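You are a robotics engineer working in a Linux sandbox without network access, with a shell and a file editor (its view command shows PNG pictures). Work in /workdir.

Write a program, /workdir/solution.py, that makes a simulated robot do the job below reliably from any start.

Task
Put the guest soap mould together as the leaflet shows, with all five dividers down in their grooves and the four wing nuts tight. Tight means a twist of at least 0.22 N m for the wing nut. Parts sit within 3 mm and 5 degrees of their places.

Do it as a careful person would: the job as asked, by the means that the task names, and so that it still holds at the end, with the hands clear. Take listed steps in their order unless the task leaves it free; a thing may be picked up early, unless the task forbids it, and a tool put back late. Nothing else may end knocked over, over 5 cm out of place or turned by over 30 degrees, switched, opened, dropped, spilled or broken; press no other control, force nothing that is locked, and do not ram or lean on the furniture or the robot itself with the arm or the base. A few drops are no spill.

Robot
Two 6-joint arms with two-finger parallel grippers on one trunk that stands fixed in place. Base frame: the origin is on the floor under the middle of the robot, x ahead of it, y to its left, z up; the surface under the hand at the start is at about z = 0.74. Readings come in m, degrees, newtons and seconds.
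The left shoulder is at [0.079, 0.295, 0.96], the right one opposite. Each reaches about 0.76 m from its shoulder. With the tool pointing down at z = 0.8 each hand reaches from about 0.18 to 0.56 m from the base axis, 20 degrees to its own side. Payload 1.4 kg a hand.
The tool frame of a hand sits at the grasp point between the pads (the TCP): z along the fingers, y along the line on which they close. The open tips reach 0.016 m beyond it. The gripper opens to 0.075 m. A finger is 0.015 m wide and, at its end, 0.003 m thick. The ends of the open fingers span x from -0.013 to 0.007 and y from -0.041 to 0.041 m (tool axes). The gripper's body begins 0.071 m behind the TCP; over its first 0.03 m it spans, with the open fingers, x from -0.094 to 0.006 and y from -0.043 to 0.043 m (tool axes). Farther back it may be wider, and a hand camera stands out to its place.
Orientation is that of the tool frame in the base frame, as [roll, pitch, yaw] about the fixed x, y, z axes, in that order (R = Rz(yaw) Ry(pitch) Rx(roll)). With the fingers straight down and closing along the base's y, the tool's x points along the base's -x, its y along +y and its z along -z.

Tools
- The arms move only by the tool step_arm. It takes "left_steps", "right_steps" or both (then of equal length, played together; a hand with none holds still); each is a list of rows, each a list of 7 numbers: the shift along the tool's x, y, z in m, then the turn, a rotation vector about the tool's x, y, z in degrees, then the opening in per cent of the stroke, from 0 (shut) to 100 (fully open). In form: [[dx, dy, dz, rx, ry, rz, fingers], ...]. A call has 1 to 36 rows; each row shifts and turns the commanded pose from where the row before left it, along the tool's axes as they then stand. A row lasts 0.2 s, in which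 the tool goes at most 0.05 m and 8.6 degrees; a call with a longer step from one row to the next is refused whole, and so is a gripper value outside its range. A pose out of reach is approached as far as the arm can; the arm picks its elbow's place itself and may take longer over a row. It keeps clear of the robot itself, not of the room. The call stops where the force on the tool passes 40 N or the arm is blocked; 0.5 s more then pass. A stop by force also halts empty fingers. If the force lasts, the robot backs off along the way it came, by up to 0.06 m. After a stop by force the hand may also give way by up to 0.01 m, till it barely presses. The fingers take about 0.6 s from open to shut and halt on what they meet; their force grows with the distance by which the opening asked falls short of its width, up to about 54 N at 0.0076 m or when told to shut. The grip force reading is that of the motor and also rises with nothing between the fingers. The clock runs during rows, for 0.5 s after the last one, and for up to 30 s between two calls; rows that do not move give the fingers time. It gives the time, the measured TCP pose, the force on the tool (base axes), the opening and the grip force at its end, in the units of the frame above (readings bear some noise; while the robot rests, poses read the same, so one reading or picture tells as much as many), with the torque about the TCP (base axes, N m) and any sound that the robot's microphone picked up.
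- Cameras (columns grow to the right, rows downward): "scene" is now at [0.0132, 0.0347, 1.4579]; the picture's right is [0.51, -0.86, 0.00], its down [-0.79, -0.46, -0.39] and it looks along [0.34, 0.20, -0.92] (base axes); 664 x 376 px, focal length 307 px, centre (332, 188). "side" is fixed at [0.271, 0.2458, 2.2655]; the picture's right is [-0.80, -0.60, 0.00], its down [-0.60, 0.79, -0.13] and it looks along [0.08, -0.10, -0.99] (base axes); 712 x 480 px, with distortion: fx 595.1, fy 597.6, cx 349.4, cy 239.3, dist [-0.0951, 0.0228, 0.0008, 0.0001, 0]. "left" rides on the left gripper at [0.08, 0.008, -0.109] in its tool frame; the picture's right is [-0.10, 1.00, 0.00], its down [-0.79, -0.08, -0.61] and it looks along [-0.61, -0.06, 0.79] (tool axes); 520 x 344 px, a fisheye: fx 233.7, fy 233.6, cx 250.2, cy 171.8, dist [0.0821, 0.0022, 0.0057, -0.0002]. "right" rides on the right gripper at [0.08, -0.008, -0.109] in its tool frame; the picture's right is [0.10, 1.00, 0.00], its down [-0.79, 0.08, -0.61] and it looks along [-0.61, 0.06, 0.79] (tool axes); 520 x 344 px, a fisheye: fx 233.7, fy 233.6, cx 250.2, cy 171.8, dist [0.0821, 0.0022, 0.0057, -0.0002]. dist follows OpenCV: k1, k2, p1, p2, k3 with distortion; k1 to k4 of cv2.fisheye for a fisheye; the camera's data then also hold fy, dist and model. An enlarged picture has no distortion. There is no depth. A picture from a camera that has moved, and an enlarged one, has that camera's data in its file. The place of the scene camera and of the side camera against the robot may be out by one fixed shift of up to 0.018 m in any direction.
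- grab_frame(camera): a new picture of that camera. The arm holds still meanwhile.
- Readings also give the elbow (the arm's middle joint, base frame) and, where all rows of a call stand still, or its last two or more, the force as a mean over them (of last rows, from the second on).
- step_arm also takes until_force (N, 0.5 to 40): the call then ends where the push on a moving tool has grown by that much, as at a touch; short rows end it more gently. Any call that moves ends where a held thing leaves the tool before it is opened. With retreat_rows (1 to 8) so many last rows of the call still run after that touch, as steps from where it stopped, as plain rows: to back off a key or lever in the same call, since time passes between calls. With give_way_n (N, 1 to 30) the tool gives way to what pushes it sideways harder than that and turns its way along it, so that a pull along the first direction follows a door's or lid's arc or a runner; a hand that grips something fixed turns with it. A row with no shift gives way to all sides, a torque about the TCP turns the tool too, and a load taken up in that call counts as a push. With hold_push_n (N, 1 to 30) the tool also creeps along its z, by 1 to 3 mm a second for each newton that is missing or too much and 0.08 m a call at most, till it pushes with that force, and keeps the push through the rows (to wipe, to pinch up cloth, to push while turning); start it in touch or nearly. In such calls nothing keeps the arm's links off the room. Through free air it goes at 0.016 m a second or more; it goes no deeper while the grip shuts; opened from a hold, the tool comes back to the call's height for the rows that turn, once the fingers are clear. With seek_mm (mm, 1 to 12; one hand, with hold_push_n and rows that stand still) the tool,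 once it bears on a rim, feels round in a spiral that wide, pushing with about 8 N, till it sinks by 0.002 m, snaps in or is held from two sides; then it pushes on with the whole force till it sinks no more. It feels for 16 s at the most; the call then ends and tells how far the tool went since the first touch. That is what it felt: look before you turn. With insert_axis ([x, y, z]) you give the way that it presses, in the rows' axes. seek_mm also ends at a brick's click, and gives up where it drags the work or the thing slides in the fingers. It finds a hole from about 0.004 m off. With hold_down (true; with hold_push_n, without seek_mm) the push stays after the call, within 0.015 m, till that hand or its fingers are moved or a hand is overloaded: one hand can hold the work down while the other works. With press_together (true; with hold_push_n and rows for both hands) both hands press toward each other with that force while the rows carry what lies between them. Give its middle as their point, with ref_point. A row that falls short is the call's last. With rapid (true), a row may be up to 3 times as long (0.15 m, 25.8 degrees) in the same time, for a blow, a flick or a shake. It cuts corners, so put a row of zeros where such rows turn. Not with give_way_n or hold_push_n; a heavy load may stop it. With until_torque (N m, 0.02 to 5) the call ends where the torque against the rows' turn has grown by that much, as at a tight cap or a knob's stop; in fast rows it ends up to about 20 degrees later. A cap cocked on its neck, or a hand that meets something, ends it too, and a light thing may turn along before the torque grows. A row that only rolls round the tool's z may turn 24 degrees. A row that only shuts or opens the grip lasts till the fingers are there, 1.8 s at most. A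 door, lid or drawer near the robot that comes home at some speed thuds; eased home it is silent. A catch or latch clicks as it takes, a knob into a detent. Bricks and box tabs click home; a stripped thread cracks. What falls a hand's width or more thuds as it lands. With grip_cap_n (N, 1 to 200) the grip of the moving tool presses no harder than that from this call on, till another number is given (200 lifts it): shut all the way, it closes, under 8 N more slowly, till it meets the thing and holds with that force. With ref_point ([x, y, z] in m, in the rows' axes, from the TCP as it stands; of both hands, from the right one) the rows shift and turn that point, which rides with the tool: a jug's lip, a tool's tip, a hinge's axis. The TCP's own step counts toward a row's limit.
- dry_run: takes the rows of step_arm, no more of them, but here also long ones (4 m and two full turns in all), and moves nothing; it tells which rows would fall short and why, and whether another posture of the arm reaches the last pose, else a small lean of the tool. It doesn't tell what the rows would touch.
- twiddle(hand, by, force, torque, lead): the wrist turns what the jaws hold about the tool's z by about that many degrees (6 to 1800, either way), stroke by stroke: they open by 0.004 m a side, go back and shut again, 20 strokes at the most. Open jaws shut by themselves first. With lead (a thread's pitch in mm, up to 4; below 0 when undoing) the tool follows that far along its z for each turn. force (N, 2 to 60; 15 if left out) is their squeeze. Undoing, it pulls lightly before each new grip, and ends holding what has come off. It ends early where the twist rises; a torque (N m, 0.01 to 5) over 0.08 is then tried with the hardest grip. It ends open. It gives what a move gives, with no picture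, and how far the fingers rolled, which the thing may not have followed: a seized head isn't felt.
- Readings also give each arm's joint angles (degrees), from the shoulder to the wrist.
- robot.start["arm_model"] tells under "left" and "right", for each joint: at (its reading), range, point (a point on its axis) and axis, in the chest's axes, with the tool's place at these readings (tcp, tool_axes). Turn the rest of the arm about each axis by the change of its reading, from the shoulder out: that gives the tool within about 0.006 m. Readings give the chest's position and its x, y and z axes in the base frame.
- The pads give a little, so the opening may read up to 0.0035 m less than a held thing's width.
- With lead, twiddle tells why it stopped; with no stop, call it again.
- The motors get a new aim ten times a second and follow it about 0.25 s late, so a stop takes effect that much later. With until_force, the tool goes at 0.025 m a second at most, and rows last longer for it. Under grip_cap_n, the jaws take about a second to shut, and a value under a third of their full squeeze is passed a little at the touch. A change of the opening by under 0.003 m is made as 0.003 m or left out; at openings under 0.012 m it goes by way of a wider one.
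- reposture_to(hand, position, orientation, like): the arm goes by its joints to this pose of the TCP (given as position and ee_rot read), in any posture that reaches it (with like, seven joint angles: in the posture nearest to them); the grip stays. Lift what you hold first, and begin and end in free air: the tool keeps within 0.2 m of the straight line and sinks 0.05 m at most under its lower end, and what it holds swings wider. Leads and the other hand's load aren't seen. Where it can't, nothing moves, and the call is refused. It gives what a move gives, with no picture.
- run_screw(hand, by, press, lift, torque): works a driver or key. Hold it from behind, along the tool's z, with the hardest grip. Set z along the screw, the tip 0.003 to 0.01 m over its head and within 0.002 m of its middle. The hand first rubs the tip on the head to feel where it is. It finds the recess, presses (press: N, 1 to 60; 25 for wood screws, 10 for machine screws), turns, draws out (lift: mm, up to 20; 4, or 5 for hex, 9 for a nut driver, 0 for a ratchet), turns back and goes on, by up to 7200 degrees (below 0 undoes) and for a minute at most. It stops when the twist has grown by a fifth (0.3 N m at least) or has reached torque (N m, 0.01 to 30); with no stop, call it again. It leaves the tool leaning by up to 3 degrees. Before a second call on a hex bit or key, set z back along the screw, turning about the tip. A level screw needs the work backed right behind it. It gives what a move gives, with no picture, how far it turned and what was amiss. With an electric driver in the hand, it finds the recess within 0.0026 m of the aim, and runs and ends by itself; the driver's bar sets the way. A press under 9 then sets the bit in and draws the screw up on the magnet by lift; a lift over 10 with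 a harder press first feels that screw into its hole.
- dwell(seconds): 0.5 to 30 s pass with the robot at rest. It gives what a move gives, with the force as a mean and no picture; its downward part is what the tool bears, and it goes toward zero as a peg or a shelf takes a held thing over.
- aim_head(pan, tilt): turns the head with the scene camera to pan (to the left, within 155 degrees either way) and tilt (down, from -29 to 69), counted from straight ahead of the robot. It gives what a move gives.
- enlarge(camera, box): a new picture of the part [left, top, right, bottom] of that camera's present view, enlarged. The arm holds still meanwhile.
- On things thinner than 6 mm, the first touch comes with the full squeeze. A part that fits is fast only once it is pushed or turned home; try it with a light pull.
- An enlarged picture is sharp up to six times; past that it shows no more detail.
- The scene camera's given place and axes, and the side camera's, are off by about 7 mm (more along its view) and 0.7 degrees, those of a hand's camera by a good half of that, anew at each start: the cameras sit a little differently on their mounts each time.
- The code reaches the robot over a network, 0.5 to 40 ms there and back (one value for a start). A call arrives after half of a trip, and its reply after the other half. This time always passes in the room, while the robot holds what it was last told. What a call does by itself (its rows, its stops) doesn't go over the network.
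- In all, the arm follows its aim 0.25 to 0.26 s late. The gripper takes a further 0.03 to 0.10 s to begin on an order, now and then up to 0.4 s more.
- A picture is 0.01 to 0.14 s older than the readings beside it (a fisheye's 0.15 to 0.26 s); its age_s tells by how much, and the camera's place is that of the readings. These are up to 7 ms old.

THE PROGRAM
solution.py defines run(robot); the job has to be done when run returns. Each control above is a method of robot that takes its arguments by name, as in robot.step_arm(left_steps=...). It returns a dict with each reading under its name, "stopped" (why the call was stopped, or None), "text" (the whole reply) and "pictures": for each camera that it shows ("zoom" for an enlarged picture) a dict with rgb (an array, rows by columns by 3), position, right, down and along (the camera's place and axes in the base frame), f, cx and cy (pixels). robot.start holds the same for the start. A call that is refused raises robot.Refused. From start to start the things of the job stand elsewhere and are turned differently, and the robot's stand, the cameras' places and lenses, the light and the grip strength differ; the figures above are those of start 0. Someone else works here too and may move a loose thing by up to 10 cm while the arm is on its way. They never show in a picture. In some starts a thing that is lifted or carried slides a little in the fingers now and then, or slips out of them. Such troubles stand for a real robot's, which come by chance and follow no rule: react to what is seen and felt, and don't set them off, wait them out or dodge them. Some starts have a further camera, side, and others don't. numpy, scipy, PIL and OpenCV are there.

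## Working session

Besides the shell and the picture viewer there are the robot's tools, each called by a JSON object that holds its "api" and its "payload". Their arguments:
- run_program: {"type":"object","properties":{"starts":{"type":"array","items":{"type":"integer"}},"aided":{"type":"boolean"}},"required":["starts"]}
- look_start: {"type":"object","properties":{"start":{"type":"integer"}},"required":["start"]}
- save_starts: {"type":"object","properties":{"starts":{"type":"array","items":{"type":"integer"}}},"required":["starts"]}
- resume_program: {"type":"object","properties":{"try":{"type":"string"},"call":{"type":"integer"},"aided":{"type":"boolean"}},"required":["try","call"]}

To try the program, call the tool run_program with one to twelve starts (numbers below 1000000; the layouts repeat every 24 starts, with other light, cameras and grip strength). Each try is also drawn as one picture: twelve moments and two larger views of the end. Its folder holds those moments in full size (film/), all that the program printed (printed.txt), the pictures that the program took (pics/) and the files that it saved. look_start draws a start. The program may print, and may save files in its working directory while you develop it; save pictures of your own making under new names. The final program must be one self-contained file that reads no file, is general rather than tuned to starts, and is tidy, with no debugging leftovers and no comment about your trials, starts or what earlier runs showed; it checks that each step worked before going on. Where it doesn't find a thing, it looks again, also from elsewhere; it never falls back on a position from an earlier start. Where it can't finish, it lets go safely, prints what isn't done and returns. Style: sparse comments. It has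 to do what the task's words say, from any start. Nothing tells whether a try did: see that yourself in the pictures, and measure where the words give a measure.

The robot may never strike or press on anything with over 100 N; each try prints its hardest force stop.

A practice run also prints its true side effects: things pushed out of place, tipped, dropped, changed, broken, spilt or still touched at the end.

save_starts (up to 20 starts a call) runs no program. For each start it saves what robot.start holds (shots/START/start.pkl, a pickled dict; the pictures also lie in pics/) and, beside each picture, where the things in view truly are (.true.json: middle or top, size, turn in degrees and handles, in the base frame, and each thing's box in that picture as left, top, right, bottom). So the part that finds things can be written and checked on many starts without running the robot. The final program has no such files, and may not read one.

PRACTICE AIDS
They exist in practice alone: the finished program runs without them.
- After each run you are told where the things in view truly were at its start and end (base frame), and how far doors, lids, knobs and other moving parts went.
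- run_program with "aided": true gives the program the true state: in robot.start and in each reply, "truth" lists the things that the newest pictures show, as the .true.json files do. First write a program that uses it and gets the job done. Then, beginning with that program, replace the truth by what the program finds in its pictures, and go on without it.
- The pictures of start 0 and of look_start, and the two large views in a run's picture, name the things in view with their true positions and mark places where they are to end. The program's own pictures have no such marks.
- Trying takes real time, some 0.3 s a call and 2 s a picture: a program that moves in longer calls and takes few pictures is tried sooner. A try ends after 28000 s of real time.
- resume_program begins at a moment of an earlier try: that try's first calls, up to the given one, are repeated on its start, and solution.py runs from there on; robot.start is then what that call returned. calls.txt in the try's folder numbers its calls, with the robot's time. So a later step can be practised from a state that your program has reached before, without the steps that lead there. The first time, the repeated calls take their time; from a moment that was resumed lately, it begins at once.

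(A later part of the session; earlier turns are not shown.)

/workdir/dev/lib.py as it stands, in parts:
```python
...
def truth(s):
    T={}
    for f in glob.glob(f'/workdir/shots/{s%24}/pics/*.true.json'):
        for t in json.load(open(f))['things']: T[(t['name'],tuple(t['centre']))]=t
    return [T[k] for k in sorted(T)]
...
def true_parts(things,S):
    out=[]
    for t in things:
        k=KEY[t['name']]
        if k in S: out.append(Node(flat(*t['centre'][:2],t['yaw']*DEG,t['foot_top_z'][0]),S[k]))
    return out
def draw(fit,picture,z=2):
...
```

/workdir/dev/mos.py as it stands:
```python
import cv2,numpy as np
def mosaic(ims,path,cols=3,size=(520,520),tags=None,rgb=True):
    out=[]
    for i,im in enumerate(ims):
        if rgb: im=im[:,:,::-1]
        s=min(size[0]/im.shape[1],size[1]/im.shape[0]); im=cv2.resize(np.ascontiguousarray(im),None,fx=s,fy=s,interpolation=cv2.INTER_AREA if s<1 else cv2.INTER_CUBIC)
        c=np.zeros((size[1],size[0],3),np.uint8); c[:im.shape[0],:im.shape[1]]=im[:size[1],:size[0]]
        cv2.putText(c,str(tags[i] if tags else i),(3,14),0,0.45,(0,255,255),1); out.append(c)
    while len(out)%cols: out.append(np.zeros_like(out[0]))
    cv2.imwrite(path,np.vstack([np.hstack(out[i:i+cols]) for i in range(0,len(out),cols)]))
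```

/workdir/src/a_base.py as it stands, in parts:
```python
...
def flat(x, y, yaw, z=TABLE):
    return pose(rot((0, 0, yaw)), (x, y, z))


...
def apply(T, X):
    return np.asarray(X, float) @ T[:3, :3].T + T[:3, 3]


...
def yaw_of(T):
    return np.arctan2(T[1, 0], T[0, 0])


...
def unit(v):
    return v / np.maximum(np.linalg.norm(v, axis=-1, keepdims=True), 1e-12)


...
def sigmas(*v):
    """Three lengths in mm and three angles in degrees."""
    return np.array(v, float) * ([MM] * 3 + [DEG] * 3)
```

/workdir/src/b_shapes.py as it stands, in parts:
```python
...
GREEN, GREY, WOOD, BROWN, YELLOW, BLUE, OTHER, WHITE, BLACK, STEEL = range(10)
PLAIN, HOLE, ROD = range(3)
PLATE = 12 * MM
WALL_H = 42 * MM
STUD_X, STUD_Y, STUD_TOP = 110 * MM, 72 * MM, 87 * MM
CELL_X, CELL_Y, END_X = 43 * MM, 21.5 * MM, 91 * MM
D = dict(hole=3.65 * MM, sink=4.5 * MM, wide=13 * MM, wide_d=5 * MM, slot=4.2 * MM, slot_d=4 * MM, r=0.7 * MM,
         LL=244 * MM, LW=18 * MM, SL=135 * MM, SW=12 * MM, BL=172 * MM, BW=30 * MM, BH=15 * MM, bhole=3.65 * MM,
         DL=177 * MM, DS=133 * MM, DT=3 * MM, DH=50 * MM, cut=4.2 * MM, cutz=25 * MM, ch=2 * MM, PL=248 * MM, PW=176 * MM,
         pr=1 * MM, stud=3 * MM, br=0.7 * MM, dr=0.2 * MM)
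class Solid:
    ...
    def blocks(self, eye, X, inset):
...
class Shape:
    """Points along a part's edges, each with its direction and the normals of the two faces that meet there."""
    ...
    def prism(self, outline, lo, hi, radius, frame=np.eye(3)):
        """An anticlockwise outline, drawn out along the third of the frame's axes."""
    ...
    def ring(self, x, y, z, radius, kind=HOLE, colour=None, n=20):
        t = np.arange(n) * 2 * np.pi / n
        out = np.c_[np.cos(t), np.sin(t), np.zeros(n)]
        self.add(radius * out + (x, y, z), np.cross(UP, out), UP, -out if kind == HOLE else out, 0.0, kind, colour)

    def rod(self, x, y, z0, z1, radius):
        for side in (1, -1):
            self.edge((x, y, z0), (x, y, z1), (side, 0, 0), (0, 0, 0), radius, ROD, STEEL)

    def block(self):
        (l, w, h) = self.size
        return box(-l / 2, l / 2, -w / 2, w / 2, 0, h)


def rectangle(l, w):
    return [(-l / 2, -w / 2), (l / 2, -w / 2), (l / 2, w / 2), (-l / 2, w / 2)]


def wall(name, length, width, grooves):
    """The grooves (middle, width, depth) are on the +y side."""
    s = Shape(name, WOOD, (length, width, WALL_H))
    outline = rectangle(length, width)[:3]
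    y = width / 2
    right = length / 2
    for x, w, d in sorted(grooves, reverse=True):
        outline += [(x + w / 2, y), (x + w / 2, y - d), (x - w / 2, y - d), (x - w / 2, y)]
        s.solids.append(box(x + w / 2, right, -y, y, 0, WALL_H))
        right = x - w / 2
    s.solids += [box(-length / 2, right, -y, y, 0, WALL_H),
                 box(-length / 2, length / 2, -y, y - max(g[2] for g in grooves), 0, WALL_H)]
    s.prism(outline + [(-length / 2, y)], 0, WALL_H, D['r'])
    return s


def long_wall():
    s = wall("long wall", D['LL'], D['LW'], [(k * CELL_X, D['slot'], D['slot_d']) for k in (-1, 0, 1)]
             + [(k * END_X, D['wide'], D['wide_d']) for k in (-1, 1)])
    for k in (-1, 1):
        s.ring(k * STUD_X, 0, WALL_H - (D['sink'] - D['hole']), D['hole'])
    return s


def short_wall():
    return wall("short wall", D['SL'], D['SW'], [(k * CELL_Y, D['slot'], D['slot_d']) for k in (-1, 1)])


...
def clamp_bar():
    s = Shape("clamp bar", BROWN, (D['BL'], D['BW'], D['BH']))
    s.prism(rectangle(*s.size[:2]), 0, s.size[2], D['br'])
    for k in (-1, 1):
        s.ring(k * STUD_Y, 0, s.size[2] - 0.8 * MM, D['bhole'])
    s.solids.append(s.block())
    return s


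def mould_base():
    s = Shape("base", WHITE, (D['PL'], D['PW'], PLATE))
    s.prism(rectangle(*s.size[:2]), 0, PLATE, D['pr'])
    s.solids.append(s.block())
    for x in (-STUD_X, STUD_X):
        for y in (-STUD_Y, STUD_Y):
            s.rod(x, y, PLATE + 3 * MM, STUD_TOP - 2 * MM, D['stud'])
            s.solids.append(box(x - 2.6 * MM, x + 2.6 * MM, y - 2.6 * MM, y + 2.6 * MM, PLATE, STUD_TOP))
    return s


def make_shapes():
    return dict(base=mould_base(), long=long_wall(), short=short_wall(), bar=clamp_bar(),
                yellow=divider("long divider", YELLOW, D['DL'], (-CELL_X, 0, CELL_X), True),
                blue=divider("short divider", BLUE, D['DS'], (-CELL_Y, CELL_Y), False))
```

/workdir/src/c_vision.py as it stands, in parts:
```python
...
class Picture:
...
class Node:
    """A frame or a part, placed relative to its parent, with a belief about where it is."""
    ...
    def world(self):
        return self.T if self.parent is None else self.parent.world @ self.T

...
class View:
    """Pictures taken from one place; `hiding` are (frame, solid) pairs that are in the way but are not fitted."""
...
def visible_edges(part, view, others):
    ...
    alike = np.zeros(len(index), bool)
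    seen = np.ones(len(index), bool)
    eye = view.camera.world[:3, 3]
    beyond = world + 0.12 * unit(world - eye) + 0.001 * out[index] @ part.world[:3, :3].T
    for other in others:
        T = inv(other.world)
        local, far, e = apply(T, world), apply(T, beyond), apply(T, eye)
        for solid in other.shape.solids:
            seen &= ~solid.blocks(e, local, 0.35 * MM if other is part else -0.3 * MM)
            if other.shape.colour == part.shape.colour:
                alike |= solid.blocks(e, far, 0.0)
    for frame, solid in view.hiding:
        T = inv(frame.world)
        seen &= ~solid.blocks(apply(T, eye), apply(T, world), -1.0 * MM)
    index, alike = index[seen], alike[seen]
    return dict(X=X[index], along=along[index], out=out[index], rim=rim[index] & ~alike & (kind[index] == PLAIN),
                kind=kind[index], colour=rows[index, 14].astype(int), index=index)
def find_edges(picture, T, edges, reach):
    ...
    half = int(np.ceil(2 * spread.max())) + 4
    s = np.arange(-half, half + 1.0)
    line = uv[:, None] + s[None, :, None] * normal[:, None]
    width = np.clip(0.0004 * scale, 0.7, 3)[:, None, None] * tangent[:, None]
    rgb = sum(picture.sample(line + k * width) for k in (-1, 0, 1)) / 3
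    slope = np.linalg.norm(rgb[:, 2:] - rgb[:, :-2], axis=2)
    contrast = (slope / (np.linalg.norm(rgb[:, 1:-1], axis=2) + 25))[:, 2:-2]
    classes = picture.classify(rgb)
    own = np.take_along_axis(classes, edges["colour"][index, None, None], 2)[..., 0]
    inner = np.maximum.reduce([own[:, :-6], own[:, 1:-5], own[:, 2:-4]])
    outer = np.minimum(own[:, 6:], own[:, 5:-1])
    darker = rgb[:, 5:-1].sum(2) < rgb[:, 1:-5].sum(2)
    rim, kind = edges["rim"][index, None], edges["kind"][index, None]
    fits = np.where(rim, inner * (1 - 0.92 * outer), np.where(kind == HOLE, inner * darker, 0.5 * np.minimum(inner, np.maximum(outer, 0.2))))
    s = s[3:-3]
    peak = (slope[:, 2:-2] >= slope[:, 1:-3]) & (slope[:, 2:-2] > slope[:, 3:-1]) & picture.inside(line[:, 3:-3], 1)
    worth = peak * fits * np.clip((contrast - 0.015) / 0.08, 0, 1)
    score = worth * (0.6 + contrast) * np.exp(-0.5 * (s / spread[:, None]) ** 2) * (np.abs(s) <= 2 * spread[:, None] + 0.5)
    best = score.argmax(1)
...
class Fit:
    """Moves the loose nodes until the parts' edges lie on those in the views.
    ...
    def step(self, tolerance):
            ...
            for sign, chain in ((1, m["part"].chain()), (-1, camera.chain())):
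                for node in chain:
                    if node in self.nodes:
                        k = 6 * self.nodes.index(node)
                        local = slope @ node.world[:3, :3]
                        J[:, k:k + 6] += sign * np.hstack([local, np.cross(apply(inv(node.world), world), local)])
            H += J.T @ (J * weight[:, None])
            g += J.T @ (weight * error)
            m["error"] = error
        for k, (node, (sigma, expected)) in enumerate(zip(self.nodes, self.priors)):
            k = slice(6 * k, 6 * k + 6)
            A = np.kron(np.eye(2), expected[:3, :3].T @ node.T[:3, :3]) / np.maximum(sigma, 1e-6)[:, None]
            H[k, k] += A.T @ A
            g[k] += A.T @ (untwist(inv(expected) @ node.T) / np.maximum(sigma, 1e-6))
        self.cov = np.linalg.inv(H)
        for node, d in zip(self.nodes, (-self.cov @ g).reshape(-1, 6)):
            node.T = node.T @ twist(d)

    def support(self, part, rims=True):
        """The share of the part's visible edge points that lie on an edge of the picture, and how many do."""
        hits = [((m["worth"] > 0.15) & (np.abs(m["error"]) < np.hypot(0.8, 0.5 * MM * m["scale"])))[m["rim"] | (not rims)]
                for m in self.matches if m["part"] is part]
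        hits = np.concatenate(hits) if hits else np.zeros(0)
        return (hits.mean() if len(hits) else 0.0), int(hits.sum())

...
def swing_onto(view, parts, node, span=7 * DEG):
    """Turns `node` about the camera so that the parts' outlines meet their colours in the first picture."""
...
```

View /workdir/pics/a.png

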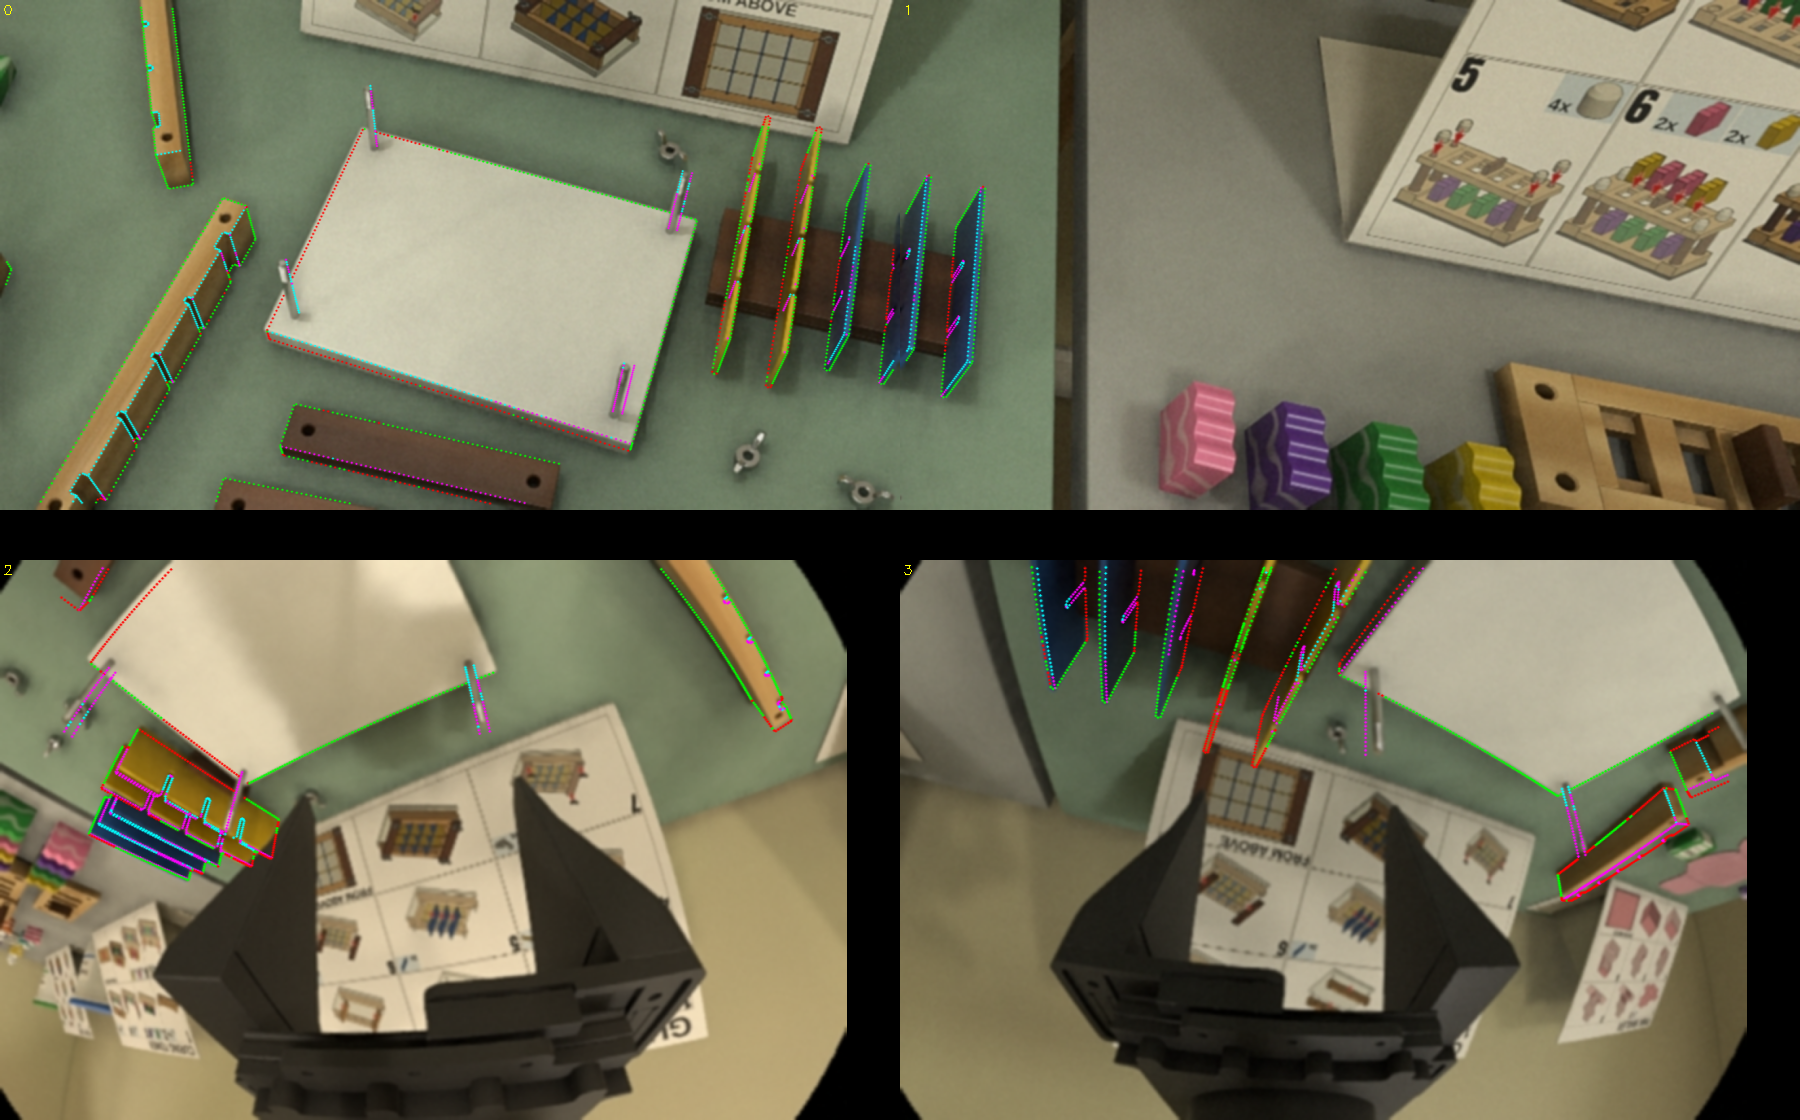

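```bash
cd /workdir; python3 - <<'E'
s=open('src/b_shapes.py').read()
s=s.replace("PL=248 * MM, PW=176 * MM","PL=244 * MM, PW=176 * MM, PH=12*MM, WH=42*MM, SX=110*MM, SY=72*MM, CX=43*MM, CY=21.5*MM, EX=91*MM, HX=110*MM, HY=0.0, BX=72*MM, DCX=43*MM, DCY=21.5*MM, RL=175*MM, RW=70*MM, RH=20*MM")
s=s.replace("s.ring(k * STUD_X, 0, WALL_H - (D['sink'] - D['hole']), D['hole'])","s.ring(k * D['HX'], D['HY'], D['WH'] - (D['sink'] - D['hole']), D['hole'])")
s=s.replace("s.ring(k * STUD_Y, 0,","s.ring(k * D['BX'], 0,")
s=s.replace("0, WALL_H)","0, D['WH'])").replace("0, WALL_H, D","0, D['WH'], D").replace("width, WALL_H))","width, D['WH']))")
s=s.replace("k * CELL_X","k * D['CX']").replace("k * END_X","k * D['EX']").replace("k * CELL_Y","k * D['CY']")
s=s.replace("(-CELL_X, 0, CELL_X)","(-D['DCX'], 0, D['DCX'])").replace("(-CELL_Y, CELL_Y)","(-D['DCY'], D['DCY'])")
s=s.replace("(-STUD_X, STUD_X)","(-D['SX'], D['SX'])").replace("(-STUD_Y, STUD_Y)","(-D['SY'], D['SY'])")
s=s.replace("D['PW'], PLATE))","D['PW'], D['PH']))").replace("0, PLATE, D['pr']","0, D['PH'], D['pr']")
s=s.replace("def make_shapes():","""def divider_rack():
    s = Shape("rack", BROWN, (D['RW'], D['RL'], D['RH']))
    s.prism(rectangle(*s.size[:2]), 0, s.size[2], D['br'])
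    s.solids.append(s.block())
    return s


def make_shapes():""").replace("bar=clamp_bar(),","bar=clamp_bar(), rack=divider_rack(),")
open('src/b_shapes.py','w').write(s)
s=open('src/c_vision.py').read()
s=s.replace("seen &= ~solid.blocks(e, local, 0.35 * MM if other is part else -0.3 * MM)","seen &= ~solid.blocks(e, local, 0.35 * MM if other is part else -0.3 * MM) | (other is part) & (kind[index] != PLAIN)")
s=s.replace("""            m["error"] = error
""","""            m.update(error=error, J=J, weight=weight, slope=slope)
""").replace("        self.cov = np.linalg.inv(H)\n","        self.cov = np.linalg.inv(H)\n")
s=s.replace("""    own = np.take_along_axis(classes, edges["colour"][index, None, None], 2)[..., 0]
""","""    colour = edges["colour"][index, None]
    own = np.take_along_axis(classes, colour[..., None], 2)[..., 0]
    own = own + (colour == YELLOW) * 0.4 * classes[..., WOOD] + (colour == BROWN) * 0.3 * classes[..., WOOD]
""")
s=s.replace("outer = np.minimum(own[:, 6:], own[:, 5:-1])","outer = np.minimum(own[:, 6:], own[:, 5:-1])")
open('src/c_vision.py','w').write(s)
E
cat >> dev/lib.py <<'E'
def add_rack(parts,S):
    dv=[p for p in parts if 'divider' in p.shape.name]
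    c=np.mean([p.T[:3,3] for p in dv],0); parts.append(Node(flat(c[0],c[1],yaw_of(dv[0].T)),S['rack'])); return parts
def group_shots(o):
    G=[]
    for tag,r,p in o:
        if p.get('model')=='fisheye': G.append([p])
        else: G[-1].append(p)
    return G
E
cat > dev/dims.py <<'E'
exec(open('/workdir/dev/lib.py').read())
if os.path.exists('/workdir/data/D.json'): D.update(json.load(open('/workdir/data/D.json')))
S=make_shapes(); probs=[]
for s in (0,2,4,5,8):
    d=pickle.load(open(f'/workdir/data/survey{s}.pkl','rb'))
    parts=add_rack(true_parts(truth(s),S),S)
    full=Picture(d['full']); tiles=[Picture(t,full.hue) for t in d['tiles']]
    cam=Node(full.given.copy()); swing_onto(View(cam,[full]),parts,cam,3*DEG); v=View(cam,tiles)
    Fit([v],parts,{cam:sigmas(20,20,20,2,2,2)},reaches=(8,4,2)); views=[v]
    if s==5:
        for g in group_shots(pickle.load(open('/workdir/runs/008_start5/out.pkl','rb'))):
            p0=Picture(g[0]); c=Node(p0.given.copy()); hv=View(c,[p0]); swing_onto(hv,parts,c)
            Fit([hv],parts,{c:sigmas(20,20,20,5,5,5)},reaches=(10,6,4,2,1,0.5)); hv.pictures+=[Picture(x,p0.hue) for x in g[1:]]; views.append(hv)
    for h,cmd,r,shot in d['hand'][::5]:
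        p0=Picture(shot); c=Node(p0.given.copy()); hv=View(c,[p0]); swing_onto(hv,parts,c)
        f=Fit([hv],parts,{c:sigmas(20,20,20,5,5,5)},reaches=(10,6,4,2,1,0.5))
        if sum(f.support(p)[1] for p in parts)>400: views.append(hv)
    probs.append((views,parts))
keys=[k for k in D if k not in ('LL','sink')]
for it in range(int(sys.argv[1])):
    S=make_shapes(); byname={v.name:k for k,v in S.items()}; alt={}
    for k in keys:
        D[k]+=2e-6; alt[k]=make_shapes(); D[k]-=2e-6
    A=np.diag([1/(0.003**2)]*len(keys)); b=np.zeros(len(keys))
    for views,parts in probs:
        for p in parts: p.shape=S[byname[p.shape.name]]
        loose={v.camera:sigmas(20,20,20,3,3,3) for v in views}
        loose.update({p:sigmas(3,3,0.01,1 if 'divider' in p.shape.name else 0.01,0.01,2) for p in parts})
        f=Fit(views,parts,loose,reaches=(3,1.5,1) if it<2 else (1,0.6))
        B=np.zeros((len(f.cov),len(keys))); gp=np.zeros(len(f.cov)); cache={}
        for m in f.matches:
            p=m['part']; key=(id(p),id(m['view']))
            if key not in cache:
                sh=p.shape; base=edge_points=None; dX=[]
                def pts(shape):
                    rows=shape.rows; eye=apply(inv(p.world),m['view'].camera.world[:3,3])
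                    P,al,a,bb=rows[:,:3],rows[:,3:6],rows[:,6:9],rows[:,9:12]; r,kind=rows[:,12:13],rows[:,13]
                    sight=unit(eye-P); out=unit(np.cross(al,sight)); rod=kind==ROD
                    out*=np.where(rod,a[:,0],np.sign(np.sum(out*(a+bb),1)))[:,None]
                    rim=np.minimum(np.sum(a*sight,1),np.sum(bb*sight,1))<0.02; bi=unit(a+bb)
                    ax=P-r*bi/np.maximum(np.sum(bi*a,1,keepdims=True),0.5)
                    return np.where(rod[:,None],P+r*out,ax+r*np.where(rim[:,None],out,bi))
                base=pts(sh)
                for k in keys:
                    s2=alt[k][byname[sh.name]]
                    dX.append(np.clip((pts(s2)-base)/2e-6,-2,2) if s2.rows.shape==sh.rows.shape and not np.array_equal(s2.rows,sh.rows) else np.zeros_like(base))
                cache[key]=np.array(dX)
            Jd=np.einsum('knj,nj->nk',cache[key][:,m['row']],m['slope']@p.world[:3,:3]); w=m['weight']
            if m['picture'].focal[0]<400: w=w*0.3
            A+=Jd.T@(Jd*w[:,None]); b+=Jd.T@(w*m['error']); B+=m['J'].T@(Jd*w[:,None]); gp+=m['J'].T@(w*m['error'])
        A-=B.T@f.cov@B
    d=-np.linalg.solve(A,b); sd=np.sqrt(np.diag(np.linalg.inv(A)))
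    for k,v in zip(keys,d): D[k]+=float(np.clip(v,-0.002,0.002))
    for k in ('r','pr','br','dr'): D[k]=max(D[k],1e-5)
print(' '.join('%s %.2f(%.2f,%+.2f)'%(k,D[k]*1e3,s*1e3,v*1e3) for k,s,v in zip(keys,sd,d)))
json.dump(D,open('/workdir/data/D.json','w'))
views,parts=probs[3]
for p in parts: p.shape=make_shapes()[byname[p.shape.name]]
loose={v.camera:sigmas(20,20,20,3,3,3) for v in views}; loose.update({p:sigmas(3,3,0.01,1 if 'divider' in p.shape.name else 0.01,0.01,2) for p in parts})
f=Fit(views,parts,loose,reaches=(1,0.6))
mosaic([draw(f,p) for p in (views[1].pictures[1],views[1].pictures[3],views[4].pictures[1],views[4].pictures[2],views[5].pictures[1],views[6].pictures[1])],'/workdir/pics/a.png',cols=3,size=(560,560))
E
time python3 dev/dims.py 6
```

```text
hole 3.67(0.05,+0.02) wide 13.25(0.16,+0.02) wide_d 4.90(0.10,+0.00) slot 4.38(0.13,+0.00) slot_d 3.83(0.11,-0.00) r 0.32(0.14,-0.00) LW 18.02(0.07,-0.00) SL 135.05(0.14,+0.01) SW 11.80(0.09,-0.00) BL 173.11(0.21,+0.07) BW 30.66(0.20,-0.01) BH 15.04(0.15,-0.02) bhole 3.97(0.05,+0.01) DL 177.22(0.18,+0.01) DS 132.82(0.15,-0.00) DT 3.24(0.08,-0.00) DH 50.45(0.10,+0.04) cut 4.39(0.26,+0.00) cutz 24.40(0.32,+0.01) ch 1.74(0.22,-0.00) PL 245.74(0.21,+0.13) PW 175.75(0.22,+0.05) PH 15.96(0.72,+0.44) WH 41.96(0.08,+0.01) SX 110.10(0.11,-0.02) SY 72.24(0.10,+0.02) CX 43.30(0.09,+0.01) CY 21.57(0.09,+0.00) EX 91.14(0.08,+0.02) HX 108.35(0.08,-0.05) HY -0.10(0.07,+0.01) BX 72.21(0.08,+0.01) DCX 43.27(0.15,+0.04) DCY 21.66(0.23,+0.01) RL 175.95(0.48,+0.03) RW 70.52(0.41,+0.03) RH 19.23(1.08,+0.02) pr 2.37(0.45,+0.36) stud 2.89(0.07,-0.02) br 2.38(0.43,+0.11) dr 0.35(0.17,-0.00)
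real	2m10.703s
user	2m43.631s
sys	0m9.801s
```

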